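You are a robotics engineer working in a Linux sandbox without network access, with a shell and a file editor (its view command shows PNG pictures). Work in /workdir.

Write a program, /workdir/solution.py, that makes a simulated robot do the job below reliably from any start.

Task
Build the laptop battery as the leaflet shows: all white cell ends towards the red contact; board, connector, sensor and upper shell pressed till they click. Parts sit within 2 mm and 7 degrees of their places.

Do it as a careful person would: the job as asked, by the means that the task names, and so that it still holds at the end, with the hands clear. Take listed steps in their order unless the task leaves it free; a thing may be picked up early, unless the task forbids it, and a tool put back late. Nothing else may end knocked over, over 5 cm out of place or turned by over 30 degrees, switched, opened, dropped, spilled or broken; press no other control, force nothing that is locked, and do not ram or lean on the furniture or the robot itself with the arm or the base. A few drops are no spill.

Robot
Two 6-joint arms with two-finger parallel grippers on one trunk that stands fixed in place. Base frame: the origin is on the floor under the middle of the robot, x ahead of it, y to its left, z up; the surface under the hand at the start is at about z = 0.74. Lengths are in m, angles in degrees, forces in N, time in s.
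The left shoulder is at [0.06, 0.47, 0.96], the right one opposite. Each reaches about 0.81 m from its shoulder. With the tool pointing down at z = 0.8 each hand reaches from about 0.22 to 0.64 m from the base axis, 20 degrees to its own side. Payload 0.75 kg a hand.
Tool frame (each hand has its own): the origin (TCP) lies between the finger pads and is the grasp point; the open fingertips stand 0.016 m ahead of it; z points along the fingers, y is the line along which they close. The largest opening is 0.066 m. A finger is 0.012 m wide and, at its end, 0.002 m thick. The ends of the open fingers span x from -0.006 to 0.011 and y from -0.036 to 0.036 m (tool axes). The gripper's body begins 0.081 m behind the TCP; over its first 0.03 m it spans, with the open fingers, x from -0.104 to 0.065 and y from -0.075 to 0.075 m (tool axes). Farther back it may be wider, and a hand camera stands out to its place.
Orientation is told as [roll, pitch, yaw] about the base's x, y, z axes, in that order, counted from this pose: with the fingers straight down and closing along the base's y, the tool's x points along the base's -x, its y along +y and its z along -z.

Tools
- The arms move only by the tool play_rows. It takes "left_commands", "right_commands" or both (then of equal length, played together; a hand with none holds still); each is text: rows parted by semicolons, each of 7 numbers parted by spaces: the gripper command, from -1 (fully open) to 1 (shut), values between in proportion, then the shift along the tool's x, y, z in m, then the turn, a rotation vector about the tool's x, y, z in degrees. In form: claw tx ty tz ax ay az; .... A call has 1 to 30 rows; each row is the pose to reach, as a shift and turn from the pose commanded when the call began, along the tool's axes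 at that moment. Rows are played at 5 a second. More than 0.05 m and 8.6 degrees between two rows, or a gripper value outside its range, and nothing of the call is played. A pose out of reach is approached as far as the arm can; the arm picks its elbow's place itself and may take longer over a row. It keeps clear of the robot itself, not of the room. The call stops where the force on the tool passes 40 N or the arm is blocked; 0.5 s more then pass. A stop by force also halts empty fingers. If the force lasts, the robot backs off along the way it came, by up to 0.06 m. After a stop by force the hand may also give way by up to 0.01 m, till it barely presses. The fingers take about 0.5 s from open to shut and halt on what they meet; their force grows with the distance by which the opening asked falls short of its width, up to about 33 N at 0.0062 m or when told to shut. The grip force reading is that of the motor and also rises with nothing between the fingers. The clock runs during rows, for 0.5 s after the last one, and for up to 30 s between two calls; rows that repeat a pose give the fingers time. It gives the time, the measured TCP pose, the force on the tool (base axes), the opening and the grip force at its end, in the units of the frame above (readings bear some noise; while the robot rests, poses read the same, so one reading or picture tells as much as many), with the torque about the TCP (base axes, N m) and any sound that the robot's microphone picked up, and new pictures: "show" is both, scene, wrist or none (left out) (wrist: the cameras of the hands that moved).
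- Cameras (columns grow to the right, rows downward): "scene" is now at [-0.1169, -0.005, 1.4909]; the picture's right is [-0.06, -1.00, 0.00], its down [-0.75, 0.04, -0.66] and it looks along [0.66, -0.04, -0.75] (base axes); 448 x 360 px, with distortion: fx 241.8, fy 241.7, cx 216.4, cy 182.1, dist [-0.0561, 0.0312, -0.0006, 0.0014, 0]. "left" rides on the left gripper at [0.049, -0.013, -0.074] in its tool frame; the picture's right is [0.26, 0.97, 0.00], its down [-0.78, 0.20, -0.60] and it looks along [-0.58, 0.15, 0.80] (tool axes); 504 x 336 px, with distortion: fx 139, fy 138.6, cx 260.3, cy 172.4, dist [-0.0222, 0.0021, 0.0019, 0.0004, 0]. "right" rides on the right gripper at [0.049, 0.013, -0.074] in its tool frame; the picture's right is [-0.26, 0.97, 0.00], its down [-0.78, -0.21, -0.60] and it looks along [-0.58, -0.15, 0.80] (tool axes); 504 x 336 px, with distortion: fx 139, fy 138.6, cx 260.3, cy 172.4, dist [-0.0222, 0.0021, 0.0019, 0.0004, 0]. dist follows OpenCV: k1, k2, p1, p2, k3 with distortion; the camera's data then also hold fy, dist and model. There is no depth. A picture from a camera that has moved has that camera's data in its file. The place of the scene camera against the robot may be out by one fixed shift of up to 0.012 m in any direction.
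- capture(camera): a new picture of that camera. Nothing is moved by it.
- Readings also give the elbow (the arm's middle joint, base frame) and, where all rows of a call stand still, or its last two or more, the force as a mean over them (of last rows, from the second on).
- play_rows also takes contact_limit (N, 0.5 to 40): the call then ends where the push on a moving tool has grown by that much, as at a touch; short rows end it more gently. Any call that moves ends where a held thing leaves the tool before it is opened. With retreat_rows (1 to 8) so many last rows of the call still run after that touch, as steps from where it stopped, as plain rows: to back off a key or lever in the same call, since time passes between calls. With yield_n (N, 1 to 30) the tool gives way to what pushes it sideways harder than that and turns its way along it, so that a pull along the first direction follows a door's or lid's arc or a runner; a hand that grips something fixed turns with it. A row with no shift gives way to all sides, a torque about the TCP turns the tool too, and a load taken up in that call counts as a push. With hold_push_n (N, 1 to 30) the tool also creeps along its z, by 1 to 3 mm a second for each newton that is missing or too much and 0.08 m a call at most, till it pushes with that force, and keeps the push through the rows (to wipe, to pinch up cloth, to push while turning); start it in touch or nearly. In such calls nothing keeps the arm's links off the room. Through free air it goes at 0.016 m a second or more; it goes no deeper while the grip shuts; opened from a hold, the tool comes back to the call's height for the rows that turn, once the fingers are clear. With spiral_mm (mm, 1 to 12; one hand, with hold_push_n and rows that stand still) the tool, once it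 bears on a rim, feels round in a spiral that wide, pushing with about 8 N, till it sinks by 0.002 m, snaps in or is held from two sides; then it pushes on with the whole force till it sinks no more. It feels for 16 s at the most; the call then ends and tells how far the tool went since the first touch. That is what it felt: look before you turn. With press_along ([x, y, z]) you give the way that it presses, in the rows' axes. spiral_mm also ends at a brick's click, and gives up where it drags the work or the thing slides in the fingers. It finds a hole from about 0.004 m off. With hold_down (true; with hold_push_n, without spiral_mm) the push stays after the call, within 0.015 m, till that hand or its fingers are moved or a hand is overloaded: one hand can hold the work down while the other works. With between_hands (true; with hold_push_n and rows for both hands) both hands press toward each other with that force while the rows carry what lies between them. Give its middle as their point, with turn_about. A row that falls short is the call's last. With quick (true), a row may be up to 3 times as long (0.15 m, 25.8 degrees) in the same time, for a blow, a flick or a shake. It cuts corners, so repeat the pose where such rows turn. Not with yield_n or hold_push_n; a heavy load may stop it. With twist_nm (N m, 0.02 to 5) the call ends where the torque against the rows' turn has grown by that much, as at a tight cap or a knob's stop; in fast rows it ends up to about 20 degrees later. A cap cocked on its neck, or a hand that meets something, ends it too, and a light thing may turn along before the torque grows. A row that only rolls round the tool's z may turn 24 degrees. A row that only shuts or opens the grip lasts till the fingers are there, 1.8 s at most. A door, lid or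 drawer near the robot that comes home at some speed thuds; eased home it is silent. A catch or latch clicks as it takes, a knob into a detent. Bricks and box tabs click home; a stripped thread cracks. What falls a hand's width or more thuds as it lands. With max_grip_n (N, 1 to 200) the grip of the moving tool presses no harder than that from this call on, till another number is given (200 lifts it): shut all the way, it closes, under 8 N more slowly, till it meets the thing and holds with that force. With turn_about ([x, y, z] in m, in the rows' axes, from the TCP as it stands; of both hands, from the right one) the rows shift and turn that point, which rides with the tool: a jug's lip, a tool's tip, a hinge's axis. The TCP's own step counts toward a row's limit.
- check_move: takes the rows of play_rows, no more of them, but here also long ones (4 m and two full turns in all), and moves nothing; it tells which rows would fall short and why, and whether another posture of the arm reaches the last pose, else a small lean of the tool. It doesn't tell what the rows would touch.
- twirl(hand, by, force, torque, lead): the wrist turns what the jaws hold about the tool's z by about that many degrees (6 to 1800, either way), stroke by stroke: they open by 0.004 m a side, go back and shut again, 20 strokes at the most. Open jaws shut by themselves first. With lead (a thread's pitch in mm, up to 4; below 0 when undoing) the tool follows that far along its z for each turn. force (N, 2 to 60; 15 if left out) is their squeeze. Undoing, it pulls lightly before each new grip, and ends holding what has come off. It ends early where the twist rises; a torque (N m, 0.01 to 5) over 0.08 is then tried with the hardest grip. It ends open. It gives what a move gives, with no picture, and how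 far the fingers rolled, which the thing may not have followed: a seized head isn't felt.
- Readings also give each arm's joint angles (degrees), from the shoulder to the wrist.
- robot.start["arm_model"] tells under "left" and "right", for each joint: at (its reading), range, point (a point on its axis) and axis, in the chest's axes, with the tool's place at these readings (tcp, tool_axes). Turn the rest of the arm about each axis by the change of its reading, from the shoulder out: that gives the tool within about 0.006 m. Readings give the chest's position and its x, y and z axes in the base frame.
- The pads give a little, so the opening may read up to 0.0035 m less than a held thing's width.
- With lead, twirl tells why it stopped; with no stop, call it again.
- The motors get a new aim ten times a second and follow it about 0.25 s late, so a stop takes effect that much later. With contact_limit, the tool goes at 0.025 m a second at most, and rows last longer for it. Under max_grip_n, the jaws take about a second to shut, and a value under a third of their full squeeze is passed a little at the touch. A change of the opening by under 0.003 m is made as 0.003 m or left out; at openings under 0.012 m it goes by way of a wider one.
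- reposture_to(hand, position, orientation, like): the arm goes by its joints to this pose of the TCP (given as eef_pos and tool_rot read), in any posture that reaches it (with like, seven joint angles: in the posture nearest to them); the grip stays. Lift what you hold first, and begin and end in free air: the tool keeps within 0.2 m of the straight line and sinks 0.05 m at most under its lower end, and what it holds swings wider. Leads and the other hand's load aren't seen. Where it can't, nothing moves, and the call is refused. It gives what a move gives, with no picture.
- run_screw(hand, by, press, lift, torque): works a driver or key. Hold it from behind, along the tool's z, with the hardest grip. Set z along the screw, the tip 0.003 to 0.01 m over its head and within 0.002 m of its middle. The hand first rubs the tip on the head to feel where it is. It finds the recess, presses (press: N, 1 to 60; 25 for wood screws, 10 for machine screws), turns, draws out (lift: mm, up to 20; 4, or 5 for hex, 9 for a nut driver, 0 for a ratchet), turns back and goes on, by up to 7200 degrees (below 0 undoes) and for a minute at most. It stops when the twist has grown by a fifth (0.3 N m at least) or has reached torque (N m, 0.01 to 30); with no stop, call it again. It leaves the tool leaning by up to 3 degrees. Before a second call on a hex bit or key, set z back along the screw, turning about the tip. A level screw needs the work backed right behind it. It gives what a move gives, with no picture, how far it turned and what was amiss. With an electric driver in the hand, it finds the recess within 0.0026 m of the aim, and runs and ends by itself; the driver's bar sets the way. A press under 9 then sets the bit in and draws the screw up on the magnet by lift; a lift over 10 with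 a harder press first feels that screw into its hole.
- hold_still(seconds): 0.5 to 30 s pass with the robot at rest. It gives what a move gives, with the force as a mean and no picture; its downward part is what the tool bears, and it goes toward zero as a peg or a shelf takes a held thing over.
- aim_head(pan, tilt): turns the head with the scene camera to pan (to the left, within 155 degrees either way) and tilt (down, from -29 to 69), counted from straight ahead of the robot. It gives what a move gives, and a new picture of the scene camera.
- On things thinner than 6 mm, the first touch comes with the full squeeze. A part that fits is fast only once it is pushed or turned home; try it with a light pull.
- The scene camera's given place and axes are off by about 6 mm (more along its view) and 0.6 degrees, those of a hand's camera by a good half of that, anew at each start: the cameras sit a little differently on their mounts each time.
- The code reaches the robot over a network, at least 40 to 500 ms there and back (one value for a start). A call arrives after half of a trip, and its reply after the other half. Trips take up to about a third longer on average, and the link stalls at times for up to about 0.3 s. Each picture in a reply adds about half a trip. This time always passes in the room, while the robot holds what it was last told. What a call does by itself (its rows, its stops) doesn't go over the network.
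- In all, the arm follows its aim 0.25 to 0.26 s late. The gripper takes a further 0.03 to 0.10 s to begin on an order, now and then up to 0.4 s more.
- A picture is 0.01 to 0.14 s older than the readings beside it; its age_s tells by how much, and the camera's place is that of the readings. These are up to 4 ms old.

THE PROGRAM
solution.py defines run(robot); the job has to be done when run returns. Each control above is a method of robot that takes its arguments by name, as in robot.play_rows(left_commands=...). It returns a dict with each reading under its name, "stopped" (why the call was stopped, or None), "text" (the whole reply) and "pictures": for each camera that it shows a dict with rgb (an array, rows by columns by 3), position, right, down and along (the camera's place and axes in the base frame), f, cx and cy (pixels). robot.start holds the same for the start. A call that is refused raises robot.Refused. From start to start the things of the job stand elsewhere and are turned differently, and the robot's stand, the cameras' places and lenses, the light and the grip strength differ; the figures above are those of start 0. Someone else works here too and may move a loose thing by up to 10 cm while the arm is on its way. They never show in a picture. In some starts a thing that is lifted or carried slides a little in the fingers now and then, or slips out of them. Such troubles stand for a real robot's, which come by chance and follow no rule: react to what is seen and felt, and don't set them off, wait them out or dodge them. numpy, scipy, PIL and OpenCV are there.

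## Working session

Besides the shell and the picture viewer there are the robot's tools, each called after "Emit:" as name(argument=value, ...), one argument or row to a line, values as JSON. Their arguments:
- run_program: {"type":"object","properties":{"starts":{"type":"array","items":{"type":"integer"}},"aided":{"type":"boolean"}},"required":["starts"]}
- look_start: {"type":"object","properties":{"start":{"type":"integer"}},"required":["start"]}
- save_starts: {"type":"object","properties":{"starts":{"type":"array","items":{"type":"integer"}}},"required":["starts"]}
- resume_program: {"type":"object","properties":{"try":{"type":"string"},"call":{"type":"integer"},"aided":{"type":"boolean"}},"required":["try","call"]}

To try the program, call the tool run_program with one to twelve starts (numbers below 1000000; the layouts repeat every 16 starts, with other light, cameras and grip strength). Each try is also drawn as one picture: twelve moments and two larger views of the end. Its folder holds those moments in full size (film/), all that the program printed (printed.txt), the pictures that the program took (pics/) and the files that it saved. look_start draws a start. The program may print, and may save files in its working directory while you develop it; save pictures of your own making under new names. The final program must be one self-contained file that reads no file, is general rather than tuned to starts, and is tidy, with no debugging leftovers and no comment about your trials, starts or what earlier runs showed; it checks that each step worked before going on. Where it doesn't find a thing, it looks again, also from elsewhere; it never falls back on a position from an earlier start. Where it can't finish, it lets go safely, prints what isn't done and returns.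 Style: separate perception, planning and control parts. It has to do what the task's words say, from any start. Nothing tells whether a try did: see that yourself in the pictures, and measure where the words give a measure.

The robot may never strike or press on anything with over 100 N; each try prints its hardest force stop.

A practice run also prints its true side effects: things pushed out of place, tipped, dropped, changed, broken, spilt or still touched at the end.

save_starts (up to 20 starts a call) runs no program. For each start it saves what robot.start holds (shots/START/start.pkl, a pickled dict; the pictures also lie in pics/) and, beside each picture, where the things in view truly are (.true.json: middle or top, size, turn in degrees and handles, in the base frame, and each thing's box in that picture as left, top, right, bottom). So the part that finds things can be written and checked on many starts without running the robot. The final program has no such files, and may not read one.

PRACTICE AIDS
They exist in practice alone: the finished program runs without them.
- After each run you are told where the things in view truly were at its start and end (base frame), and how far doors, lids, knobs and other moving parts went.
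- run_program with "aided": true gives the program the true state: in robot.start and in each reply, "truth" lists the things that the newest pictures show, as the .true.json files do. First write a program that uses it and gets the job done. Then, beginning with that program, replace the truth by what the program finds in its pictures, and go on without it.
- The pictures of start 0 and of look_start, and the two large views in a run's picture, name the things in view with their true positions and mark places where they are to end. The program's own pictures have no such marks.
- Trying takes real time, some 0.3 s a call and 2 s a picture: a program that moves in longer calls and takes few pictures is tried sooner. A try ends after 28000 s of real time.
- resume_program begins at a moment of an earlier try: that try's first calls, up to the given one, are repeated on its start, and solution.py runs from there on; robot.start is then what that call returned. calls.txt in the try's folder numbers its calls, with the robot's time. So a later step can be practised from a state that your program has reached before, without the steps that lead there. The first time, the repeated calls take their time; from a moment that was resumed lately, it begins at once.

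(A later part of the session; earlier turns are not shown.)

Emit:
run_program(
  starts=[174,175,176,177,181,182,183,185,195,202,210,219],
  aided=true,
)

```text
start 174: the program ran to its end; ended at 1195 s after 617 calls; force stops 0; side effects: none; picture: runs/028_start174/film.png
truly, at the start (base frame, m): minus contact middle [0.328, -0.087, 0.755], turned -81.0 degrees; bridge contact middle [0.336, -0.135, 0.755], turned -81.0 degrees; bridge contact middle [0.393, -0.077, 0.755], turned -81.0 degrees; plus contact middle [0.401, -0.124, 0.755], turned -81.0 degrees; battery cell middle [0.43, 0.297, 0.755], turned 99.0 degrees; battery cell middle [0.288, 0.329, 0.749], turned 25.0 degrees; battery cell middle [0.32, 0.097, 0.749], turned -83.0 degrees; battery cell middle [0.285, 0.164, 0.749], turned -166.0 degrees; battery cell middle [0.622, 0.315, 0.749], turned 45.0 degrees; battery cell middle [0.361, 0.234, 0.749], turned 80.0 degrees; control board middle [0.507, -0.223, 0.743], turned 29.0 degrees; connector middle [0.374, 0.04, 0.743], turned -47.0 degrees; heat sensor middle [0.637, -0.114, 0.743], turned -161.0 degrees; upper battery shell middle [0.578, 0.119, 0.747], turned -102.0 degrees; red lead middle [0.352, -0.235, 0.742]; wide red plug middle [0.451, -0.21, 0.744], turned -90.0 degrees
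truly, at the end (base frame, m): connector middle [0.469, 0.055, 0.754], turned 91.0 degrees; upper battery shell middle [0.448, 0.11, 0.756], turned -90.0 degrees; yellow lead middle [0.352, -0.355, 0.742]; blue lead middle [0.352, -0.475, 0.742]; cell rest middle [0.448, 0.32, 0.745], turned -90.0 degrees; slim yellow plug middle [0.45, -0.38, 0.744], turned -90.0 degrees; wide blue plug middle [0.451, -0.45, 0.744], turned -90.0 degrees; wide yellow plug middle [0.451, -0.33, 0.744], turned -90.0 degrees; red lead middle [0.352, -0.235, 0.742]; white tray middle [0.418, 0.5, 0.757], turned -90.0 degrees; slim blue plug middle [0.45, -0.5, 0.744], turned -90.0 degrees; slim red plug middle [0.45, -0.261, 0.744], turned -92.0 degrees; wide red plug middle [0.451, -0.21, 0.744], turned -90.0 degrees; pink phone middle [0.603, -0.374, 0.816], turned -90.0 degrees; black phone middle [0.603, -0.456, 0.816], turned -90.0 degrees; white phone middle [0.603, -0.292, 0.816], turned -90.0 degrees
The battery is built.

start 175: the program ran to its end; ended at 747 s after 299 calls; force stops 0; side effects: none; picture: runs/028_start175/film.png
truly, at the start (base frame, m): minus contact middle [0.338, -0.13, 0.755], turned -88.0 degrees; bridge contact middle [0.34, -0.178, 0.755], turned -88.0 degrees; bridge contact middle [0.404, -0.127, 0.755], turned -88.0 degrees; plus contact middle [0.406, -0.175, 0.755], turned -88.0 degrees; battery cell middle [0.613, 0.223, 0.749], turned -93.0 degrees; battery cell middle [0.348, 0.014, 0.749], turned -37.0 degrees; battery cell middle [0.593, 0.313, 0.749], turned -45.0 degrees; battery cell middle [0.339, 0.125, 0.749], turned -105.0 degrees; battery cell middle [0.451, 0.232, 0.755], turned 39.0 degrees;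 battery cell middle [0.508, 0.284, 0.755], turned 99.0 degrees; control board middle [0.481, -0.281, 0.746], turned -103.0 degrees; connector middle [0.283, -0.025, 0.743], turned 5.0 degrees; heat sensor middle [0.345, -0.061, 0.743], turned 100.0 degrees; upper battery shell middle [0.554, 0.06, 0.747], turned 93.0 degrees; swab tube middle [0.598, 0.375, 0.78], turned -90.0 degrees; cell rest middle [0.409, 0.268, 0.745], turned -81.0 degrees
truly, at the end (base frame, m): minus contact middle [0.443, 0.165, 0.751], turned 90.0 degrees; bridge contact middle [0.443, 0.025, 0.751], turned 90.0 degrees; bridge contact middle [0.443, 0.095, 0.751], turned 90.0 degrees; battery cell middle [0.613, 0.223, 0.749], turned -93.0 degrees; battery cell middle [0.348, 0.014, 0.749], turned -37.0 degrees; battery cell middle [0.593, 0.313, 0.749], turned -45.0 degrees; battery cell middle [0.339, 0.125, 0.749], turned -105.0 degrees; battery cell middle [0.451, 0.232, 0.755], turned 39.0 degrees; battery cell middle [0.508, 0.284, 0.755], turned 99.0 degrees; control board middle [0.483, -0.281, 0.749], turned -102.0 degrees; connector middle [0.283, -0.025, 0.743], turned 5.0 degrees; heat sensor middle [0.345, -0.061, 0.743], turned 100.0 degrees; upper battery shell middle [0.554, 0.06, 0.747], turned 93.0 degrees; yellow lead middle [0.352, -0.405, 0.742]; red lead middle [0.352, -0.285, 0.742]; wide yellow plug middle [0.45, -0.38, 0.744], turned -90.0 degrees
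Traceback (most recent call last):
  File "solution.py", line 2778, in run
    job.work()
    ~~~~~~~~^^
  File "solution.py", line 2747, in work
    self.take_steps(self.steps[:-1])
    ~~~~~~~~~~~~~~~^^^^^^^^^^^^^^^^^
  File "solution.py", line 2758, in take_steps
    raise Trouble("the %s could not be fitted" % kind.name)
<run_path>.Trouble: the control board could not be fitted

Stopped: the control board could not be fitted.
Not done: control board, connector, heat sensor, battery cell, battery cell, battery cell, battery cell, battery cell, battery cell, upper battery shell.

start 176: the program ran to its end; ended at 1417 s after 718 calls; force stops 0; side effects: none; picture: runs/028_start176/film.png
truly, at the start (base frame, m): minus contact middle [0.356, -0.234, 0.755], turned -92.0 degrees; bridge contact middle [0.354, -0.282, 0.755], turned -92.0 degrees; bridge contact middle [0.422, -0.237, 0.755], turned -92.0 degrees; plus contact middle [0.42, -0.285, 0.755], turned -92.0 degrees; battery cell middle [0.295, 0.164, 0.749], turned -115.0 degrees; battery cell middle [0.345, -0.05, 0.749], turned 151.0 degrees; battery cell middle [0.45, 0.186, 0.755], turned 93.0 degrees; battery cell middle [0.659, 0.077, 0.749], turned -94.0 degrees; battery cell middle [0.324, 0.027, 0.749], turned 70.0 degrees; battery cell middle [0.614, 0.176, 0.752], turned -45.0 degrees; control board middle [0.363, -0.311, 0.749], turned -174.0 degrees; connector middle [0.298, -0.125, 0.743], turned -122.0 degrees; heat sensor middle [0.658, -0.179, 0.743], turned 39.0 degrees; upper battery shell middle [0.581, -0.06, 0.747], turned -84.0 degrees; contact rest middle [0.447, -0.262, 0.745], turned -92.0 degrees; wide red plug middle [0.45, -0.36, 0.744],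 turned -90.0 degrees
truly, at the end (base frame, m): upper battery shell middle [0.448, -0.04, 0.756], turned -90.0 degrees; red lead middle [0.352, -0.385, 0.742]; white tray middle [0.418, 0.35, 0.757], turned -90.0 degrees; yellow lead middle [0.352, -0.505, 0.742]; wide red plug middle [0.45, -0.36, 0.744], turned -90.0 degrees; slim red plug middle [0.45, -0.41, 0.744], turned -90.0 degrees; wide yellow plug middle [0.45, -0.48, 0.744], turned -90.0 degrees; contact rest middle [0.447, -0.261, 0.745], turned -92.0 degrees; slim yellow plug middle [0.45, -0.53, 0.744], turned -90.0 degrees; white phone middle [0.603, -0.442, 0.816], turned -90.0 degrees; blue lead middle [0.352, -0.625, 0.742]; screen spray middle [0.598, 0.425, 0.796], turned -90.0 degrees; dust brush middle [0.598, 0.35, 0.782], turned -90.0 degrees; wide blue plug middle [0.45, -0.6, 0.744], turned -90.0 degrees; cell rest middle [0.472, 0.168, 0.745], turned -89.0 degrees; pink phone middle [0.603, -0.524, 0.816], turned -90.0 degrees
The battery is built.

start 177: the program ran to its end; ended at 1220 s after 697 calls; force stops 0; side effects: none; picture: runs/028_start177/film.png
truly, at the start (base frame, m): minus contact middle [0.383, -0.114, 0.755], turned -97.0 degrees; bridge contact middle [0.378, -0.162, 0.755], turned -97.0 degrees; bridge contact middle [0.449, -0.122, 0.755], turned -97.0 degrees; plus contact middle [0.443, -0.169, 0.755], turned -97.0 degrees; battery cell middle [0.362, 0.009, 0.749], turned -24.0 degrees; battery cell middle [0.348, 0.262, 0.755], turned -88.0 degrees; battery cell middle [0.652, 0.174, 0.749], turned -104.0 degrees; battery cell middle [0.342, 0.123, 0.749], turned 15.0 degrees; battery cell middle [0.28, 0.186, 0.749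], turned -87.0 degrees; battery cell middle [0.3, 0.281, 0.749], turned 85.0 degrees; control board middle [0.592, -0.121, 0.749], turned -30.0 degrees; connector middle [0.3, -0.188, 0.743], turned -46.0 degrees; heat sensor middle [0.283, 0.004, 0.743], turned -120.0 degrees; upper battery shell middle [0.563, 0.052, 0.747], turned -93.0 degrees; cell rest middle [0.449, 0.256, 0.745], turned -89.0 degrees; lower battery shell middle [0.448, 0.06, 0.746], turned -90.0 degrees
truly, at the end (base frame, m): upper battery shell middle [0.448, 0.06, 0.756], turned -90.0 degrees; yellow lead middle [0.352, -0.405, 0.742]; red lead middle [0.352, -0.285, 0.742]; white tray middle [0.418, 0.45, 0.757], turned -90.0 degrees; wide yellow plug middle [0.45, -0.38, 0.744], turned -90.0 degrees; blue lead middle [0.352, -0.525, 0.742]; slim yellow plug middle [0.45, -0.43, 0.744], turned -90.0 degrees; slim red plug middle [0.45, -0.31, 0.744], turned -90.0 degrees; wide red plug middle [0.45, -0.26, 0.744], turned -90.0 degrees; cell rest middle [0.448, 0.256, 0.745], turned -89.0 degrees; wide blue plug middle [0.45, -0.5, 0.744], turned -90.0 degrees; slim blue plug middle [0.45, -0.55, 0.744], turned -90.0 degrees; white phone middle [0.603, -0.342, 0.816], turned -90.0 degrees; pink phone middle [0.603, -0.424, 0.816], turned -90.0 degrees; swab tube middle [0.598, 0.375, 0.78], turned -90.0 degrees; dust brush middle [0.598, 0.45, 0.782], turned -90.0 degrees
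The battery is built.

start 181: the program ran to its end; ended at 618 s after 208 calls; force stops 0; side effects: none; picture: runs/028_start181/film.png
truly, at the start (base frame, m): minus contact middle [0.361, -0.184, 0.755], turned -91.0 degrees; bridge contact middle [0.36, -0.232, 0.755], turned -91.0 degrees; bridge contact middle [0.427, -0.185, 0.755], turned -91.0 degrees; plus contact middle [0.426, -0.233, 0.755], turned -91.0 degrees; battery cell middle [0.462, 0.156, 0.749], turned 174.0 degrees; battery cell middle [0.303, 0.125, 0.749], turned -135.0 degrees; battery cell middle [0.638, 0.151, 0.749], turned -122.0 degrees; battery cell middle [0.468, 0.22, 0.755], turned -90.0 degrees; battery cell middle [0.324, 0.024, 0.749], turned 117.0 degrees; battery cell middle [0.658, 0.283, 0.749], turned 115.0 degrees; control board middle [0.344, -0.068, 0.743], turned 135.0 degrees; connector middle [0.322, -0.261, 0.748], turned 171.0 degrees; heat sensor middle [0.393, -0.142, 0.743], turned 67.0 degrees; upper battery shell middle [0.565, -0.016, 0.747], turned -74.0 degrees; contact rest middle [0.452, -0.209, 0.745], turned -91.0 degrees; red lead middle [0.352, -0.335, 0.742]
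truly, at the end (base frame, m): minus contact middle [0.361, -0.184, 0.755], turned -91.0 degrees; bridge contact middle [0.36, -0.232, 0.755], turned -91.0 degrees; bridge contact middle [0.427, -0.185, 0.755], turned -91.0 degrees; plus contact middle [0.426, -0.233, 0.755], turned -91.0 degrees; battery cell middle [0.462, 0.156, 0.749], turned 174.0 degrees; battery cell middle [0.303, 0.125, 0.749], turned -135.0 degrees; battery cell middle [0.638, 0.151, 0.749], turned -122.0 degrees; battery cell middle [0.468, 0.22, 0.755], turned -90.0 degrees; battery cell middle [0.324, 0.024, 0.749], turned 117.0 degrees; battery cell middle [0.658, 0.283, 0.749], turned 115.0 degrees; control board middle [0.344, -0.068, 0.743], turned 135.0 degrees; connector middle [0.322, -0.261, 0.748], turned 171.0 degrees; heat sensor middle [0.393, -0.142, 0.743], turned 67.0 degrees; upper battery shell middle [0.565, -0.016, 0.747], turned -74.0 degrees; red lead middle [0.352, -0.335, 0.742]; yellow lead middle [0.352, -0.455, 0.742]
Traceback (most recent call last):
  File "solution.py", line 2778, in run
    job.work()
    ~~~~~~~~^^
  File "solution.py", line 2747, in work
    self.take_steps(self.steps[:-1])
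    ~~~~~~~~~~~~~~~^^^^^^^^^^^^^^^^^
  File "solution.py", line 2758, in take_steps
    raise Trouble("the %s could not be fitted" % kind.name)
<run_path>.Trouble: the minus contact could not be fitted

Stopped: the minus contact could not be fitted.
Not done: minus contact, bridge contact, bridge contact, plus contact, control board, connector, heat sensor, battery cell, battery cell, battery cell, battery cell, battery cell, battery cell, upper battery shell.

start 182: the program ran to its end; ended at 1229 s after 590 calls; force stops 0; side effects: none; picture: runs/028_start182/film.png
truly, at the start (base frame, m): minus contact middle [0.352, -0.071, 0.755], turned -92.0 degrees; bridge contact middle [0.35, -0.118, 0.755], turned -92.0 degrees; bridge contact middle [0.417, -0.073, 0.755], turned -92.0 degrees; plus contact middle [0.416, -0.121, 0.755], turned -92.0 degrees; battery cell middle [0.312, 0.343, 0.749], turned 102.0 degrees; battery cell middle [0.483, 0.254, 0.749], turned -6.0 degrees; battery cell middle [0.433, 0.329, 0.755], turned 92.0 degrees; battery cell middle [0.623, 0.329, 0.749], turned -92.0 degrees; battery cell middle [0.304, 0.116, 0.749], turned -51.0 degrees; battery cell middle [0.379, 0.125, 0.749], turned 114.0 degrees; control board middle [0.334, 0.032, 0.743], turned -33.0 degrees; connector middle [0.571, 0.247, 0.743], turned -17.0 degrees; heat sensor middle [0.502, -0.187, 0.743], turned 65.0 degrees; upper battery shell middle [0.549, 0.103, 0.747], turned -88.0 degrees; red lead middle [0.352, -0.235, 0.742]; contact rest middle [0.443, -0.098, 0.745], turned -92.0 degrees
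truly, at the end (base frame, m): connector middle [0.47, 0.055, 0.754], turned 91.0 degrees; upper battery shell middle [0.448, 0.11, 0.756], turned -90.0 degrees; yellow lead middle [0.352, -0.355, 0.742]; blue lead middle [0.352, -0.475, 0.742]; slim yellow plug middle [0.45, -0.38, 0.744], turned -90.0 degrees; cell rest middle [0.454, 0.33, 0.745], turned -88.0 degrees; red lead middle [0.352, -0.235, 0.742]; wide yellow plug middle [0.451, -0.33, 0.744], turned -90.0 degrees; white tray middle [0.418, 0.5, 0.757], turned -90.0 degrees; wide blue plug middle [0.451, -0.45, 0.744], turned -90.0 degrees; slim red plug middle [0.45, -0.26, 0.744], turned -90.0 degrees; slim blue plug middle [0.45, -0.5, 0.744], turned -90.0 degrees; wide red plug middle [0.451, -0.21, 0.744], turned -90.0 degrees; pink phone middle [0.603, -0.374, 0.816], turned -90.0 degrees; black phone middle [0.603, -0.456, 0.816], turned -90.0 degrees; white phone middle [0.603, -0.292, 0.816], turned -90.0 degrees
The battery is built.

start 183: the program ran to its end; ended at 1271 s after 679 calls; force stops 0; side effects: none; picture: runs/028_start183/film.png
truly, at the start (base frame, m): minus contact middle [0.301, -0.192, 0.755], turned -93.0 degrees; bridge contact middle [0.299, -0.24, 0.755], turned -93.0 degrees; bridge contact middle [0.367, -0.195, 0.755], turned -93.0 degrees; plus contact middle [0.365, -0.243, 0.755], turned -93.0 degrees; battery cell middle [0.332, 0.126, 0.749], turned -13.0 degrees; battery cell middle [0.355, 0.074, 0.749], turned -16.0 degrees; battery cell middle [0.428, 0.22, 0.755], turned 90.0 degrees; battery cell middle [0.46, 0.151, 0.749], turned 4.0 degrees; battery cell middle [0.298, 0.246, 0.752], turned 156.0 degrees; battery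 cell middle [0.626, 0.199, 0.749], turned 137.0 degrees; control board middle [0.331, -0.064, 0.743], turned 95.0 degrees; connector middle [0.598, -0.253, 0.743], turned -139.0 degrees; upper battery shell middle [0.603, -0.014, 0.747], turned -89.0 degrees; cell rest middle [0.448, 0.22, 0.745], turned -90.0 degrees; contact rest middle [0.392, -0.22, 0.745], turned -93.0 degrees; lower battery shell middle [0.448, 0.01, 0.746], turned -90.0 degrees
truly, at the end (base frame, m): minus contact middle [0.443, 0.115, 0.751], turned -90.0 degrees; bridge contact middle [0.443, -0.025, 0.751], turned 90.0 degrees; bridge contact middle [0.443, 0.045, 0.751], turned 90.0 degrees; plus contact middle [0.444, -0.095, 0.751], turned -90.0 degrees; battery cell middle [0.455, -0.06, 0.751], turned -90.0 degrees; battery cell middle [0.454, 0.081, 0.751], turned -90.0 degrees; battery cell middle [0.454, 0.01, 0.751], turned -90.0 degrees; battery cell middle [0.432, 0.011, 0.751], turned -90.0 degrees; battery cell middle [0.432, 0.081, 0.751], turned -90.0 degrees; battery cell middle [0.433, -0.059, 0.751], turned -90.0 degrees; control board middle [0.469, 0.061, 0.751], turned 90.0 degrees; connector middle [0.47, -0.045, 0.754], turned 91.0 degrees; heat sensor middle [0.47, -0.081, 0.751], turned 90.0 degrees; upper battery shell middle [0.448, 0.01, 0.756], turned -90.0 degrees; red lead middle [0.352, -0.335, 0.742]; yellow lead middle [0.352, -0.455, 0.742]
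The battery is built.

start 185: the program ran to its end; ended at 1266 s after 685 calls; force stops 0; side effects: none; picture: runs/028_start185/film.png
truly, at the start (base frame, m): minus contact middle [0.406, -0.231, 0.755], turned -90.0 degrees; bridge contact middle [0.406, -0.279, 0.755], turned -90.0 degrees; bridge contact middle [0.472, -0.231, 0.755], turned -90.0 degrees; plus contact middle [0.472, -0.279, 0.755], turned -90.0 degrees; battery cell middle [0.372, 0.184, 0.755], turned -90.0 degrees; battery cell middle [0.399, -0.036, 0.749], turned -122.0 degrees; battery cell middle [0.418, -0.136, 0.749], turned -64.0 degrees; battery cell middle [0.662, 0.082, 0.749], turned 6.0 degrees; battery cell middle [0.654, 0.164, 0.749], turned 131.0 degrees; battery cell middle [0.408, 0.063, 0.749], turned 162.0 degrees; control board middle [0.658, -0.239, 0.743], turned 60.0 degrees; connector middle [0.338, 0.057, 0.743], turned 146.0 degrees; heat sensor middle [0.398, -0.384, 0.743], turned 179.0 degrees; upper battery shell middle [0.661, -0.062, 0.747], turned -80.0 degrees; red lead middle [0.402, -0.385, 0.742]; lower battery shell middle [0.498, -0.04, 0.746], turned -90.0 degrees
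truly, at the end (base frame, m): minus contact middle [0.493, 0.065, 0.751], turned -90.0 degrees; bridge contact middle [0.493, -0.005, 0.751], turned 90.0 degrees; bridge contact middle [0.493, -0.075, 0.751], turned 90.0 degrees; plus contact middle [0.493, -0.147, 0.751], turned -90.0 degrees; battery cell middle [0.504, 0.03, 0.751], turned -90.0 degrees; battery cell middle [0.504, -0.11, 0.751], turned -90.0 degrees; battery cell middle [0.504, -0.04, 0.751], turned -90.0 degrees; battery cell middle [0.482, -0.04, 0.751], turned -91.0 degrees; battery cell middle [0.482, -0.11, 0.751], turned -90.0 degrees; battery cell middle [0.481, 0.03, 0.751], turned -90.0 degrees; connector middle [0.519, -0.095, 0.754], turned 90.0 degrees; heat sensor middle [0.519, -0.131, 0.751], turned 90.0 degrees; upper battery shell middle [0.498, -0.04, 0.756], turned -90.0 degrees; red lead middle [0.402, -0.385, 0.742]; yellow lead middle [0.402, -0.505, 0.742]; white tray middle [0.468, 0.35, 0.757], turned -90.0 degrees
The battery is built.

start 195: the program ran to its end; ended at 1785 s after 790 calls; force stops 0; side effects: none; picture: runs/028_start195/film.png
truly, at the start (base frame, m): minus contact middle [0.373, -0.139, 0.755], turned -83.0 degrees; bridge contact middle [0.379, -0.187, 0.755], turned -83.0 degrees; bridge contact middle [0.439, -0.131, 0.755], turned -83.0 degrees; plus contact middle [0.444, -0.179, 0.755], turned -83.0 degrees; battery cell middle [0.288, 0.158, 0.749], turned 178.0 degrees; battery cell middle [0.287, 0.2, 0.749], turned -171.0 degrees; battery cell middle [0.364, 0.16, 0.749], turned -99.0 degrees; battery cell middle [0.301, 0.098, 0.749], turned -38.0 degrees; battery cell middle [0.353, -0.004, 0.749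], turned 69.0 degrees; battery cell middle [0.591, 0.201, 0.749], turned 49.0 degrees; control board middle [0.638, -0.129, 0.743], turned -87.0 degrees; connector middle [0.291, -0.022, 0.743], turned -45.0 degrees; heat sensor middle [0.311, -0.214, 0.743], turned -175.0 degrees; upper battery shell middle [0.578, 0.053, 0.747], turned -93.0 degrees; red lead middle [0.352, -0.285, 0.742]; contact rest middle [0.467, -0.152, 0.745], turned -83.0 degrees
truly, at the end (base frame, m): connector middle [0.469, 0.005, 0.754], turned 91.0 degrees; upper battery shell middle [0.448, 0.06, 0.756], turned -90.0 degrees; yellow lead middle [0.352, -0.405, 0.742]; red lead middle [0.352, -0.285, 0.742]; white tray middle [0.418, 0.45, 0.757], turned -90.0 degrees; blue lead middle [0.352, -0.525, 0.742]; wide yellow plug middle [0.45, -0.38, 0.744], turned -90.0 degrees; slim yellow plug middle [0.45, -0.43, 0.744], turned -90.0 degrees; slim red plug middle [0.45, -0.31, 0.744], turned -90.0 degrees; cell rest middle [0.448, 0.27, 0.745], turned -90.0 degrees; wide blue plug middle [0.45, -0.5, 0.744], turned -90.0 degrees; wide red plug middle [0.45, -0.26, 0.744], turned -90.0 degrees; slim blue plug middle [0.45, -0.55, 0.744], turned -90.0 degrees; pink phone middle [0.603, -0.424, 0.816], turned -90.0 degrees; white phone middle [0.603, -0.342, 0.816], turned -90.0 degrees; swab tube middle [0.598, 0.375, 0.78], turned -90.0 degrees
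The battery is built.

start 202: the program ran to its end; ended at 1418 s after 625 calls; force stops 1, the hardest at 40 N; side effects: none; picture: runs/028_start202/film.png
truly, at the start (base frame, m): minus contact middle [0.412, -0.136, 0.755], turned -92.0 degrees; bridge contact middle [0.41, -0.184, 0.755], turned -92.0 degrees; bridge contact middle [0.478, -0.138, 0.755], turned -92.0 degrees; plus contact middle [0.476, -0.186, 0.755], turned -92.0 degrees; battery cell middle [0.376, 0.098, 0.749], turned 21.0 degrees; battery cell middle [0.438, 0.27, 0.755], turned 90.0 degrees; battery cell middle [0.436, -0.035, 0.749], turned 94.0 degrees; battery cell middle [0.388, 0.153, 0.749], turned -167.0 degrees; battery cell middle [0.326, 0.247, 0.749], turned 51.0 degrees; battery cell middle [0.411, 0.194, 0.749], turned 174.0 degrees; control board middle [0.339, -0.1, 0.743], turned -86.0 degrees; connector middle [0.351, -0.009, 0.743], turned -1.0 degrees; heat sensor middle [0.361, 0.041, 0.743], turned -45.0 degrees; upper battery shell middle [0.63, 0.049, 0.747], turned -88.0 degrees; lower battery shell middle [0.498, 0.06, 0.746], turned -90.0 degrees; contact rest middle [0.503, -0.163, 0.745], turned -92.0 degrees
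truly, at the end (base frame, m): connector middle [0.519, 0.005, 0.754], turned 90.0 degrees; upper battery shell middle [0.498, 0.06, 0.756], turned -90.0 degrees; yellow lead middle [0.402, -0.405, 0.742]; red lead middle [0.402, -0.285, 0.742]; blue lead middle [0.402, -0.525, 0.742]; white tray middle [0.468, 0.45, 0.757], turned -90.0 degrees; wide yellow plug middle [0.5, -0.38, 0.744], turned -90.0 degrees; slim red plug middle [0.5, -0.31, 0.744], turned -90.0 degrees; cell rest middle [0.498, 0.27, 0.745], turned -90.0 degrees; wide blue plug middle [0.5, -0.5, 0.744], turned -90.0 degrees; wide red plug middle [0.5, -0.26, 0.744], turned -90.0 degrees; slim blue plug middle [0.5, -0.55, 0.744], turned -90.0 degrees; contact rest middle [0.503, -0.164, 0.745], turned -92.0 degrees; pink phone middle [0.653, -0.424, 0.816], turned -90.0 degrees; white phone middle [0.653, -0.342, 0.816], turned -90.0 degrees; swab tube middle [0.648, 0.375, 0.78], turned -90.0 degrees
The battery is built.

start 210: the program ran to its end; ended at 1274 s after 620 calls; force stops 0; side effects: none; picture: runs/028_start210/film.png
truly, at the start (base frame, m): minus contact middle [0.328, -0.295, 0.755], turned -89.0 degrees; bridge contact middle [0.329, -0.343, 0.755], turned -89.0 degrees; bridge contact middle [0.394, -0.294, 0.755], turned -89.0 degrees; plus contact middle [0.395, -0.342, 0.755], turned -89.0 degrees; battery cell middle [0.394, 0.054, 0.749], turned 179.0 degrees; battery cell middle [0.282, 0.135, 0.749], turned -77.0 degrees; battery cell middle [0.361, -0.065, 0.749], turned -135.0 degrees; battery cell middle [0.628, -0.053, 0.749], turned -88.0 degrees; battery cell middle [0.34, -0.167, 0.749], turned 152.0 degrees; battery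 cell middle [0.666, 0.144, 0.749], turned 115.0 degrees; control board middle [0.528, -0.418, 0.743], turned 120.0 degrees; connector middle [0.631, -0.214, 0.743], turned -105.0 degrees; heat sensor middle [0.304, -0.048, 0.743], turned 49.0 degrees; upper battery shell middle [0.533, -0.071, 0.747], turned -86.0 degrees; contact rest middle [0.421, -0.317, 0.745], turned -89.0 degrees; red lead middle [0.352, -0.435, 0.742]
truly, at the end (base frame, m): minus contact middle [0.444, 0.015, 0.751], turned 90.0 degrees; bridge contact middle [0.444, -0.125, 0.751], turned -90.0 degrees; bridge contact middle [0.443, -0.055, 0.751], turned -90.0 degrees; battery cell middle [0.455, -0.16, 0.751], turned -90.0 degrees; battery cell middle [0.433, -0.02, 0.751], turned -90.0 degrees; battery cell middle [0.455, -0.09, 0.751], turned -90.0 degrees; battery cell middle [0.432, -0.09, 0.751], turned -90.0 degrees; battery cell middle [0.454, -0.02, 0.751], turned -90.0 degrees; battery cell middle [0.432, -0.16, 0.751], turned -90.0 degrees; control board middle [0.469, -0.039, 0.751], turned 90.0 degrees; connector middle [0.47, -0.145, 0.754], turned 90.0 degrees; upper battery shell middle [0.448, -0.09, 0.756], turned -90.0 degrees; red lead middle [0.352, -0.435, 0.742]; contact rest middle [0.421, -0.318, 0.745], turned -88.0 degrees; white tray middle [0.418, 0.3, 0.757], turned -90.0 degrees; wide red plug middle [0.45, -0.41, 0.744], turned -90.0 degrees
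The battery is built.

start 219: the program ran to its end; ended at 1436 s after 741 calls; force stops 0; side effects: none; picture: runs/028_start219/film.png
truly, at the start (base frame, m): minus contact middle [0.405, -0.115, 0.755], turned -98.0 degrees; bridge contact middle [0.399, -0.162, 0.755], turned -98.0 degrees; bridge contact middle [0.471, -0.124, 0.755], turned -98.0 degrees; plus contact middle [0.464, -0.171, 0.755], turned -98.0 degrees; battery cell middle [0.355, 0.105, 0.749], turned 2.0 degrees; battery cell middle [0.644, 0.218, 0.752], turned 153.0 degrees; battery cell middle [0.437, 0.101, 0.749], turned -84.0 degrees; battery cell middle [0.331, 0.295, 0.749], turned 178.0 degrees; battery cell middle [0.4, -0.01, 0.749], turned 124.0 degrees; battery cell middle [0.71, 0.329, 0.749], turned 96.0 degrees; control board middle [0.645, -0.131, 0.747], turned -139.0 degrees; connector middle [0.423, 0.174, 0.743], turned 65.0 degrees; heat sensor middle [0.355, -0.279, 0.743], turned -1.0 degrees; upper battery shell middle [0.592, 0.062, 0.747], turned -92.0 degrees; lower battery shell middle [0.498, 0.06, 0.746], turned -90.0 degrees; cell rest middle [0.498, 0.27, 0.745], turned -90.0 degrees
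truly, at the end (base frame, m): connector middle [0.519, 0.005, 0.754], turned 91.0 degrees; upper battery shell middle [0.498, 0.06, 0.756], turned -90.0 degrees; yellow lead middle [0.402, -0.405, 0.742]; red lead middle [0.402, -0.285, 0.742]; white tray middle [0.468, 0.45, 0.757], turned -90.0 degrees; blue lead middle [0.402, -0.525, 0.742]; wide yellow plug middle [0.5, -0.38, 0.744], turned -90.0 degrees; slim yellow plug middle [0.5, -0.43, 0.744], turned -90.0 degrees; slim red plug middle [0.5, -0.31, 0.744], turned -90.0 degrees; cell rest middle [0.498, 0.27, 0.745], turned -90.0 degrees; wide red plug middle [0.5, -0.26, 0.744], turned -90.0 degrees; wide blue plug middle [0.5, -0.5, 0.744], turned -90.0 degrees; slim blue plug middle [0.5, -0.55, 0.744], turned -90.0 degrees; contact rest middle [0.493, -0.152, 0.745], turned -98.0 degrees; white phone middle [0.653, -0.342, 0.816], turned -90.0 degrees; pink phone middle [0.653, -0.424, 0.816], turned -90.0 degrees
The battery is built.
```

```bash
cd /workdir; cat runs/028_start181/log.txt | grep -v "fit .* shell\|creep" | cut -c1-210 | head -120
```

```text
[17 46]  fit 0 mount left agr 0.59 len 3985 [0.5 2.9 1.4 0.4 0.3 0.2]
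[17 46] calibrated left [-1.6 0.2 -0.1 5.9 -1.1 -0.1 10.7 -5.7 -0.5 0.7 -0.2 -0.3 -0.1 -0.1 0.1]
[31 100]  fit 7 mount right agr 0.58 len 3762 [2.5 4.2 -0.4 0.4 -0.5 0.1]
[31 100] calibrated right [-0.8 0.0 -0.1 2.1 -0.8 -2.5 12.9 -1.2 -0.2 0.2 0.1 0.2 -0.1 -0.0 -0.0]
[32 110] found minus contact (0.76,460,112,749) (0.71,375,-185,755) (0.47,552,328,749) (0.3,538,-10,749) (0.17,450,122,749)
[32 110] found bridge contact (1.06,442,-185,755) (0.86,378,-232,753) (0.11,492,195,755) (0.08,422,-192,755) (0.04,472,200,755) (-0.17,468,-178,755)
[32 110] found plus contact (1.19,442,-232,755) (0.58,455,-362,749) (0.06,422,-222,755) (0.02,458,-242,755) (-0.18,460,-222,755)
[32 110] found control board (0.52,361,-66,743) (-0.73,440,-428,743) (-0.73,411,-67,743) (-0.9,494,-414,743) (-1,405,-90,747)
[32 110] found connector (1.37,338,-262,743) (-0.15,462,-548,743) (-0.34,530,475,743) (-0.51,650,500,743) (-1,518,278,747)
[32 110] found heat sensor (1.14,410,-140,746) (0.29,468,-360,743) (-0.09,332,-32,743) (-0.48,375,-75,743) (-0.5,352,-52,743)
[32 110] found battery cell (1.36,485,226,754) (1.34,340,24,749) (1.28,319,127,749) (1.27,481,155,749) (1.06,668,282,749) (0.98,652,156,749) (-0.53,327,159,749) (-0.58,317,109,749) (-0.59,460,176,754) (-0.67,51
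[32 110] found upper battery shell (1.7,581,-15,748) (-0.24,743,181,748) (-0.39,564,37,748) (-0.48,497,69,748) (-0.55,734,72,748)
[32 110] === STEP 0 minus contact cpu 41
[32 110] plan minus contact 2.2 (left,False) [460.0 112.5 749.0]
[33 142]  fit 13 lying minus contact agr 0.23 len 136 [2.4 8.2 1.0 -0.6 -0.7 17.2] share 0.31 [0.0]
[33 142]    truth lying err [84.4 304.7 -5.0] tool [14.9 315.9 2.2] start off 307.7 tilt 0 
[34 144]  fit 14 lying minus contact agr 0.25 len 263 [1.8 -1.0 -3.0 0.9 -0.9 -1.0] share 0.24 [0.0]
[34 144]    truth lying err [86.2 303.8 -8.0] tool [-78.4 305.3 19.6] start off 316.3 tilt 0 
[41 154] at the grasp left [-1.3 2.5 -2.0]
[43 157] gap 0.1 of 4.0
[43 157] TROUBLE the fingers have not got the minus contact
[45 161] plan minus contact 1.4 (left,False) [464.2 119.8 747.0]
[47 168]  fit 15 lying minus contact agr 0.17 len 221 [-5.6 2.7 7.6 9.5 2.7 3.4] share 0.60 [0.0]
[47 168]    truth lying err [80.6 306.5 0.3] tool [70.8 -308.8 6.3] start off 315.8 tilt 0 
[48 170]  fit 16 lying minus contact agr 0.31 len 453 [0.7 0.9 0.4 2.1 0.4 1.3] share 0.62 [0.0]
[48 170]    truth lying err [81.3 307.3 0.7] tool [91.0 -301.3 44.9] start off 316.9 tilt 0 
[55 180] at the grasp left [1.2 -0.9 1.9]
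[56 183] gap 0.0 of 4.0
[56 183] TROUBLE the fingers have not got the minus contact
[58 186] plan minus contact 2.4 (left,False) [459.3 123.3 755.7]
[60 194]  fit 17 lying minus contact agr 0.28 len 183 [-0.4 -1.6 -0.5 -1.4 -1.6 -1.4] share 0.77 [0.0]
[60 194]    truth lying err [80.9 305.7 0.3] tool [-96.1 301.1 9.7] start off 317.9 tilt 0 
[61 196]  fit 18 lying minus contact agr 0.32 len 326 [-0.9 0.3 -1.3 -0.9 -0.2 -0.2] share 0.65 [0.0]
[61 196]    truth lying err [79.9 306.0 -1.0] tool [-88.4 303.6 -3.4] start off 316.2 tilt 0 
[66 203] at the grasp left [-1.7 0.9 -1.6]
[68 207] gap 0.0 of 4.0
[68 207] TROUBLE the fingers have not got the minus contact
[70 210] plan minus contact 2.9 (left,False) [457.9 122.0 754.0]
[70 210] TROUBLE the minus contact cannot be picked up
[86 264] found minus contact (0.5,448,118,744) (0.35,495,162,751) (0.34,455,118,760) (0.33,482,140,749) (0.16,472,102,751)
[86 264] plan minus contact inf None [447.5 117.5 744.0]
[86 264] TROUBLE the minus contact is out of reach
[104 329] found minus contact (0.7,490,162,751) (0.65,378,-185,755) (0.48,450,118,751) (0.22,330,110,749) (0.1,470,102,751)
[104 329] plan minus contact 8.5 (left,False) (left,False) [490.0 162.5 751.4]
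[110 351]  fit 19 lying minus contact agr 0.17 len 242 [3.8 5.9 -2.7 -0.5 0.2 12.8] share -0.81 [0.0]
[110 351]    truth lying err [115.8 352.4 -6.3] tool [317.4 78.2 -175.6] start off 364.2 tilt 0 UNSEEN
[110 351]  fit 20 lying minus contact agr 0.17 len 242 [3.4 5.7 -0.5 -0.4 0.2 12.5] share -0.82 [0.0]
[110 351]    truth lying err [115.4 352.2 -6.5] tool [317.2 77.8 -175.3] start off 364.2 tilt 0 UNSEEN
[110 351]  fit 21 lying minus contact agr 0.00 len 0 [0.0 0.0 0.0 0.0 0.0 0.0] share 0.00 [0.0]
[110 351]    truth lying err [110.9 335.6 -10.6] tool [304.5 75.0 -163.2] start off 353.6 tilt 0 UNSEEN
[110 351]  fit 22 lying minus contact agr 0.13 len 203 [-15.7 6.8 -0.2 -0.2 0.0 -3.0] share -0.31 [0.0]
[110 351]    truth lying err [97.5 364.2 -10.8] tool [328.1 58.7 -176.6] start off 375.1 tilt 0 UNSEEN
[110 351] TROUBLE the minus contact is not where it was seen
[137 432] found minus contact (0.46,472,82,751) (0.28,448,118,760) (0.17,468,142,749) (0.12,470,105,760) (0.11,462,168,753)
[137 432] plan minus contact 2.5 (left,False) [472.5 82.5 751.0]
[138 445]  fit 23 lying minus contact agr 0.10 len 241 [7.8 -0.2 2.1 -2.1 3.9 19.1] share 0.59 [0.0]
[138 445]    truth lying err [102.3 266.3 -1.9] tool [284.9 13.8 1.7] start off 282.8 tilt 0 
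[139 448]  fit 24 lying minus contact agr 0.14 len 393 [-1.3 1.1 1.8 0.0 -1.5 1.4] share 0.52 [0.0]
[139 448]    truth lying err [100.9 267.4 -0.1] tool [264.2 107.2 -19.1] start off 285.3 tilt 0 
[143 454] at the grasp left [-0.3 -0.1 0.1]
[144 456] gap 0.0 of 4.0
[144 456] TROUBLE the fingers have not got the minus contact
[146 460] plan minus contact 2.4 (left,False) [478.9 83.4 754.9]
[148 467]  fit 25 lying minus contact agr 0.17 len 231 [2.1 2.2 4.6 1.7 -4.2 -1.0] share 0.43 [0.0]
[148 467]    truth lying err [103.0 269.6 4.5] tool [-264.4 -115.8 -2.9] start off 285.8 tilt 0 
[149 469]  fit 26 lying minus contact agr 0.16 len 536 [0.2 -1.5 2.6 0.3 -3.5 0.4] share 0.63 [0.0]
[149 469]    truth lying err [103.2 268.1 7.2] tool [-264.7 -111.7 8.4] start off 288.7 tilt 0 
[153 475] at the grasp left [1.0 0.3 0.5]
[154 477] gap 0.0 of 4.0
[154 477] TROUBLE the fingers have not got the minus contact
[156 481] plan minus contact 3.1 (left,False) [481.2 84.1 762.2]
[158 488]  fit 27 lying minus contact agr 0.21 len 270 [-0.1 11.7 0.2 0.6 10.8 0.2] share 0.38 [0.0]
[158 488]    truth lying err [103.1 279.8 7.4] tool [275.7 113.8 -1.4] start off 287.4 tilt 0 
[159 491]  fit 28 lying minus contact agr 0.16 len 537 [-0.7 -0.6 -4.0 0.1 0.2 1.0] share 0.75 [0.0]
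[159 491]    truth lying err [102.4 279.2 3.4] tool [274.8 112.2 -18.8] start off 298.3 tilt 0 
[166 501] at the grasp left [-0.3 -1.6 -1.0]
[168 504] gap 0.0 of 4.0
[168 504] TROUBLE the fingers have not got the minus contact
[170 508] plan minus contact 3.6 (left,False) [480.4 95.2 758.4]
[170 508] TROUBLE the minus contact cannot be picked up
[196 583] found minus contact (0.62,378,-185,755) (0.51,448,115,760) (0.5,462,138,751) (0.15,450,118,744) (0.11,480,108,744)
[196 583] plan minus contact 5.6 (right,False) (left,False) [377.5 -185.0 755.0]
[202 604]  fit 29 lying minus contact agr 0.27 len 214 [-0.1 2.6 -2.7 0.9 0.1 -0.9] share -0.09 [0.0]
[202 604]    truth lying err [-0.6 1.6 -2.7] tool [-1.6 0.6 2.7] start off 1.1 tilt 0 
[202 604]  fit 30 lying minus contact agr 0.26 len 214 [-0.3 2.0 -1.0 0.9 0.1 -0.4] share -0.16 [0.0]
[202 604]    truth lying err [-0.8 1.0 -1.0] tool [-1.0 0.8 1.0] start off 1.1 tilt 0 
[202 604]  fit 31 lying minus contact agr 0.26 len 241 [1.1 8.6 2.8 0.2 -0.0 -1.0] share -2.05 [0.0]
[202 604]    truth lying err [0.6 -3.4 -4.2] tool [3.3 -0.6 4.2] start off 13.9 tilt 0 UNSEEN
[202 604]  fit 32 lying minus contact agr 0.22 len 222 [0.6 2.7 -1.4 0.2 -0.0 -1.4] share -0.93 [0.0]
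[202 604]    truth lying err [0.1 12.7 -8.4] tool [-12.7 -0.1 8.4] start off 12.2 tilt 0 UNSEEN
[206 610]  fit 33 lying minus contact agr 0.27 len 471 [0.2 0.8 -1.3 1.1 0.2 -0.6] share -0.63 [0.0]
[206 610]    truth lying err [-0.6 1.9 -2.3] tool [-1.9 0.6 2.3] start off 1.6 tilt 0 UNSEEN
[206 610]  fit 34 lying minus contact agr 0.27 len 479 [0.1 0.4 -1.2 1.1 0.2 -0.5] share -0.70 [0.0]
[206 610]    truth lying err [-0.7 1.4 -1.2] tool [-1.4 0.7 1.2] start off 1.3 tilt 0 UNSEEN
[206 610] TROUBLE the minus contact is not where it was seen
[208 614] ERROR Traceback (most recent call last):
  File "solution.py", line 2778, in run
    job.work()
    ~~~~~~~~^^
  File "solution.py", line 2747, in work
    self.take_steps(self.steps[:-1])
    ~~~~~~~~~~~~~~~^^^^^^^^^^^^^^^^^
  File "solution.py", line 2758, in take_steps
    raise Trouble("the %s could not be fitted" % kind.name)
<run_path>.Trouble: the minus contact could not be fitted

[209 617] real 823 cpu 90
```

```bash
cd /workdir && sed -n '/STEP 4/,$p' runs/028_start175/log.txt | grep -v "fit .* shell\|creep" | cut -c1-210 | head -150
```

```text
[224 546] === STEP 4 control board cpu 81
[224 546] plan control board 4.0 (right,False) (left,True) [474.5 -270.4 743.1]
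[232 566]  fit 106 lying control board agr 0.35 len 692 [0.5 1.3 5.3 3.9 11.8 -0.9] share 0.68 [0.0 -627.1]
[232 566]    truth lying err [1.0 1.9 2.4] tool [1.6 0.5 -2.7] start off 3.0 tilt 71 
[232 566]  fit 107 lying control board agr 0.38 len 522 [0.4 0.2 3.7 0.2 1.0 -0.9] share 0.66 [0.0 -531.6]
[232 566]    truth lying err [0.8 0.8 0.8] tool [0.8 0.7 -1.0] start off 3.0 tilt 71 
[232 566]  fit 108 lying control board agr 0.21 len 671 [-1.3 -9.5 1.3 -0.3 0.8 -1.1] share 0.11 [0.0 -539.4]
[232 566]    truth lying err [7.5 30.2 -1.6] tool [30.9 0.9 -3.7] start off 40.8 tilt 71 
[232 566]  fit 109 lying control board agr 0.22 len 786 [2.9 9.9 1.2 -0.4 -0.1 -1.0] share 0.11 [0.0 -550.2]
[232 566]    truth lying err [7.5 30.1 -1.7] tool [30.8 0.9 -3.6] start off 20.9 tilt 71 
[232 566]  fit 110 lying control board agr 0.38 len 521 [4.5 19.6 3.5 0.1 1.0 -0.9] share 0.66 [0.0 -506.0]
[232 566]    truth lying err [0.8 0.6 0.6] tool [0.7 0.6 -0.7] start off 19.6 tilt 71 
[232 566]  fit 111 lying control board agr 0.24 len 465 [1.0 6.1 1.4 0.1 0.1 -0.8] share 0.33 [0.0 -245.5]
[232 566]    truth lying err [-6.9 -32.5 -1.5] tool [-32.4 0.2 7.1] start off 39.4 tilt 71 
[236 573]  fit 112 lying control board agr 0.40 len 1369 [0.4 0.6 1.1 1.6 3.9 -0.0] share 0.65 [0.0]
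[236 573]    truth lying err [1.3 1.4 2.0] tool [1.3 0.9 -2.2] start off 1.4 tilt 71 
[236 573]  fit 113 lying control board agr 0.33 len 1301 [0.5 0.4 4.7 0.3 -0.7 -0.0] share 0.66 [0.0]
[236 573]    truth lying err [1.4 1.1 1.8] tool [1.1 1.0 -2.0] start off 3.1 tilt 71 
[239 578] at the grasp right [0.2 -0.1 -1.1]
[241 581] gap 4.1 of 18.0
[241 581] TROUBLE the fingers have not got the control board
[243 586] plan control board 4.0 (right,False) (left,True) [475.4 -269.9 747.8]
[251 602]  fit 114 lying control board agr 0.09 len 849 [9.0 -7.5 -2.2 -1.8 -3.2 0.7] share -1.50 [0.0]
[251 602]    truth lying err [8.4 -6.3 -3.4] tool [3.6 -9.6 4.1] start off 1.8 tilt 0 UNSEEN
[251 602]  fit 115 lying control board agr 0.12 len 897 [11.2 1.0 -0.7 -0.1 -0.2 0.7] share -1.27 [0.0]
[251 602]    truth lying err [10.5 2.2 -6.6] tool [-5.5 -9.7 5.8] start off 6.0 tilt 0 UNSEEN
[251 602]  fit 116 lying control board agr 0.11 len 811 [6.5 -17.9 -0.3 0.1 -0.5 0.7] share -1.24 [0.0]
[251 602]    truth lying err [14.8 22.3 -6.2] tool [-25.7 -9.4 2.0] start off 41.4 tilt 0 UNSEEN
[251 602]  fit 117 lying control board agr 0.12 len 844 [9.3 -6.6 -0.8 -0.1 -0.3 0.6] share -1.20 [0.0]
[251 602]    truth lying err [13.1 14.1 -6.7] tool [-17.6 -9.6 3.9] start off 21.8 tilt 0 UNSEEN
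[251 602]  fit 118 lying control board agr 0.11 len 998 [12.2 4.4 -0.7 -0.2 -0.4 0.7] share -1.74 [0.0]
[251 602]    truth lying err [7.0 -13.9 -6.6] tool [10.7 -9.9 8.6] start off 19.9 tilt 0 UNSEEN
[251 602]  fit 119 lying control board agr 0.10 len 909 [12.4 4.3 -0.5 -0.3 -0.8 0.8] share -1.97 [0.0]
[251 602]    truth lying err [2.8 -33.5 -6.4] tool [30.5 -10.2 11.7] start off 39.5 tilt 0 UNSEEN
[251 602] TROUBLE the control board is not where it was seen
[258 621] found control board (-0.53,410,-363,743) (-0.84,451,-344,743) (-1.03,482,-273,743) (-1.04,416,-346,743) (-1.06,424,-334,743)
[272 662] found control board (-0.76,412,-370,743) (-0.96,451,-344,743) (-1.05,479,-273,743) (-1.2,420,-340,747) (-1.25,470,-350,747)
[286 704] found control board (-0.67,412,-366,743) (-1.04,454,-346,743) (-1.11,479,-273,743) (-1.2,420,-340,747) (-1.25,470,-350,747)
[300 746] found control board (-0.65,415,-366,743) (-0.97,451,-344,743) (-1.12,478,-272,743) (-1.2,420,-340,747) (-1.25,470,-350,747)
[300 746] ERROR Traceback (most recent call last):
  File "solution.py", line 2778, in run
    job.work()
    ~~~~~~~~^^
  File "solution.py", line 2747, in work
    self.take_steps(self.steps[:-1])
    ~~~~~~~~~~~~~~~^^^^^^^^^^^^^^^^^
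  File "solution.py", line 2758, in take_steps
    raise Trouble("the %s could not be fitted" % kind.name)
<run_path>.Trouble: the control board could not be fitted

[300 746] real 1075 cpu 98
```

```bash
cd /workdir && cat dev/fits.py | head -20; cat dev/whole.py; cat dev/full.py; dev/py dev/fits.py 028_start181 13-34
```

```text
import sys,glob,cv2
from mont import mont
ims=[]
for a in sys.argv[1:]:
    if '_' in a: run=glob.glob('/workdir/runs/%s*/fit'%a)[0]; continue
    i,j=map(int,(a.split('-')*2)[:2]) if '-' in a else (int(a),int(a))
    ims+=[cv2.imread('%s/%03d.jpg'%(run,k)) for k in range(i,j+1)]
ims=[i for i in ims if i is not None]
mont(ims,min(5,len(ims)),'v/a.png')
# whole.py RUN fit ids... : whole pictures with the fitted part (magenta) and its start (green)
import sys
from cases import *
run=sys.argv[1]; ids=list(map(int,sys.argv[2:])); ims=[]
for c in cases(run):
    if c['fit'] in ids:
        v=view_of(c,c['views'][-1]); k=KINDS[c['kind']]; z=-1.3
        M=np.array([[z,0,655],[0,z,436]])
        im=cv2.warpAffine(v.rgb.clip(0,255).astype(np.uint8)[:,:,::-1],M,(655,436),flags=cv2.INTER_CUBIC); im=((im/255.)**.7*255).astype(np.uint8)
        draw(im,M,v,[(k.shape,c['start'])],v.hand,(0,255,0)); draw(im,M,v,[(k.shape,c['T'])],v.hand)
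        cv2.putText(im,c['name'],(3,13),0,.45,(0,255,255),1); ims.append(im)
while len(ims)%2: ims.append(ims[0]*0)
cv2.imwrite('/workdir/v/a.png',np.vstack([np.hstack(ims[i:i+2]) for i in range(0,len(ims),2)]))
# full.py RUN fit ids... : whole pictures (turned) with the shell and nest as believed
import sys
from cases import *
run=sys.argv[1]; ids=list(map(int,sys.argv[2:])); ims=[]
for c in cases(run):
    if c['fit'] in ids:
        v=view_of(c,c['views'][-1]); k=KINDS[c['kind']]
        px=v.project(apply(c['shell'],np.concatenate(NEST.corners))); px=px[np.isfinite(px).all(1)]
        lo,hi=px.min(0).clip(0),px.max(0).clip(max=(503,335)); m=(lo+hi)/2; size=660; h=min(max(hi-lo)/2+6,120); z=-size/2/h
        M=np.array([[z,0,size/2-z*m[0]],[0,z,size/2-z*m[1]]])
        im=cv2.warpAffine(v.rgb.clip(0,255).astype(np.uint8)[:,:,::-1],M,(size,size),flags=cv2.INTER_CUBIC); im=((im/255.)**.6*255).astype(np.uint8)
        draw(im,M,v,[(SHELL,c['shell'])],v.hand+[(NEST,c['shell'])]); draw(im,M,v,[(NEST,c['shell'])],v.hand+[(SHELL,c['shell'])],(0,255,0))
        cv2.putText(im,c['name'],(3,13),0,.45,(0,255,255),1); ims.append(im)
while len(ims)%2: ims.append(ims[0]*0)
cv2.imwrite('/workdir/v/a.png',np.vstack([np.hstack(ims[i:i+2]) for i in range(0,len(ims),2)]))
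```

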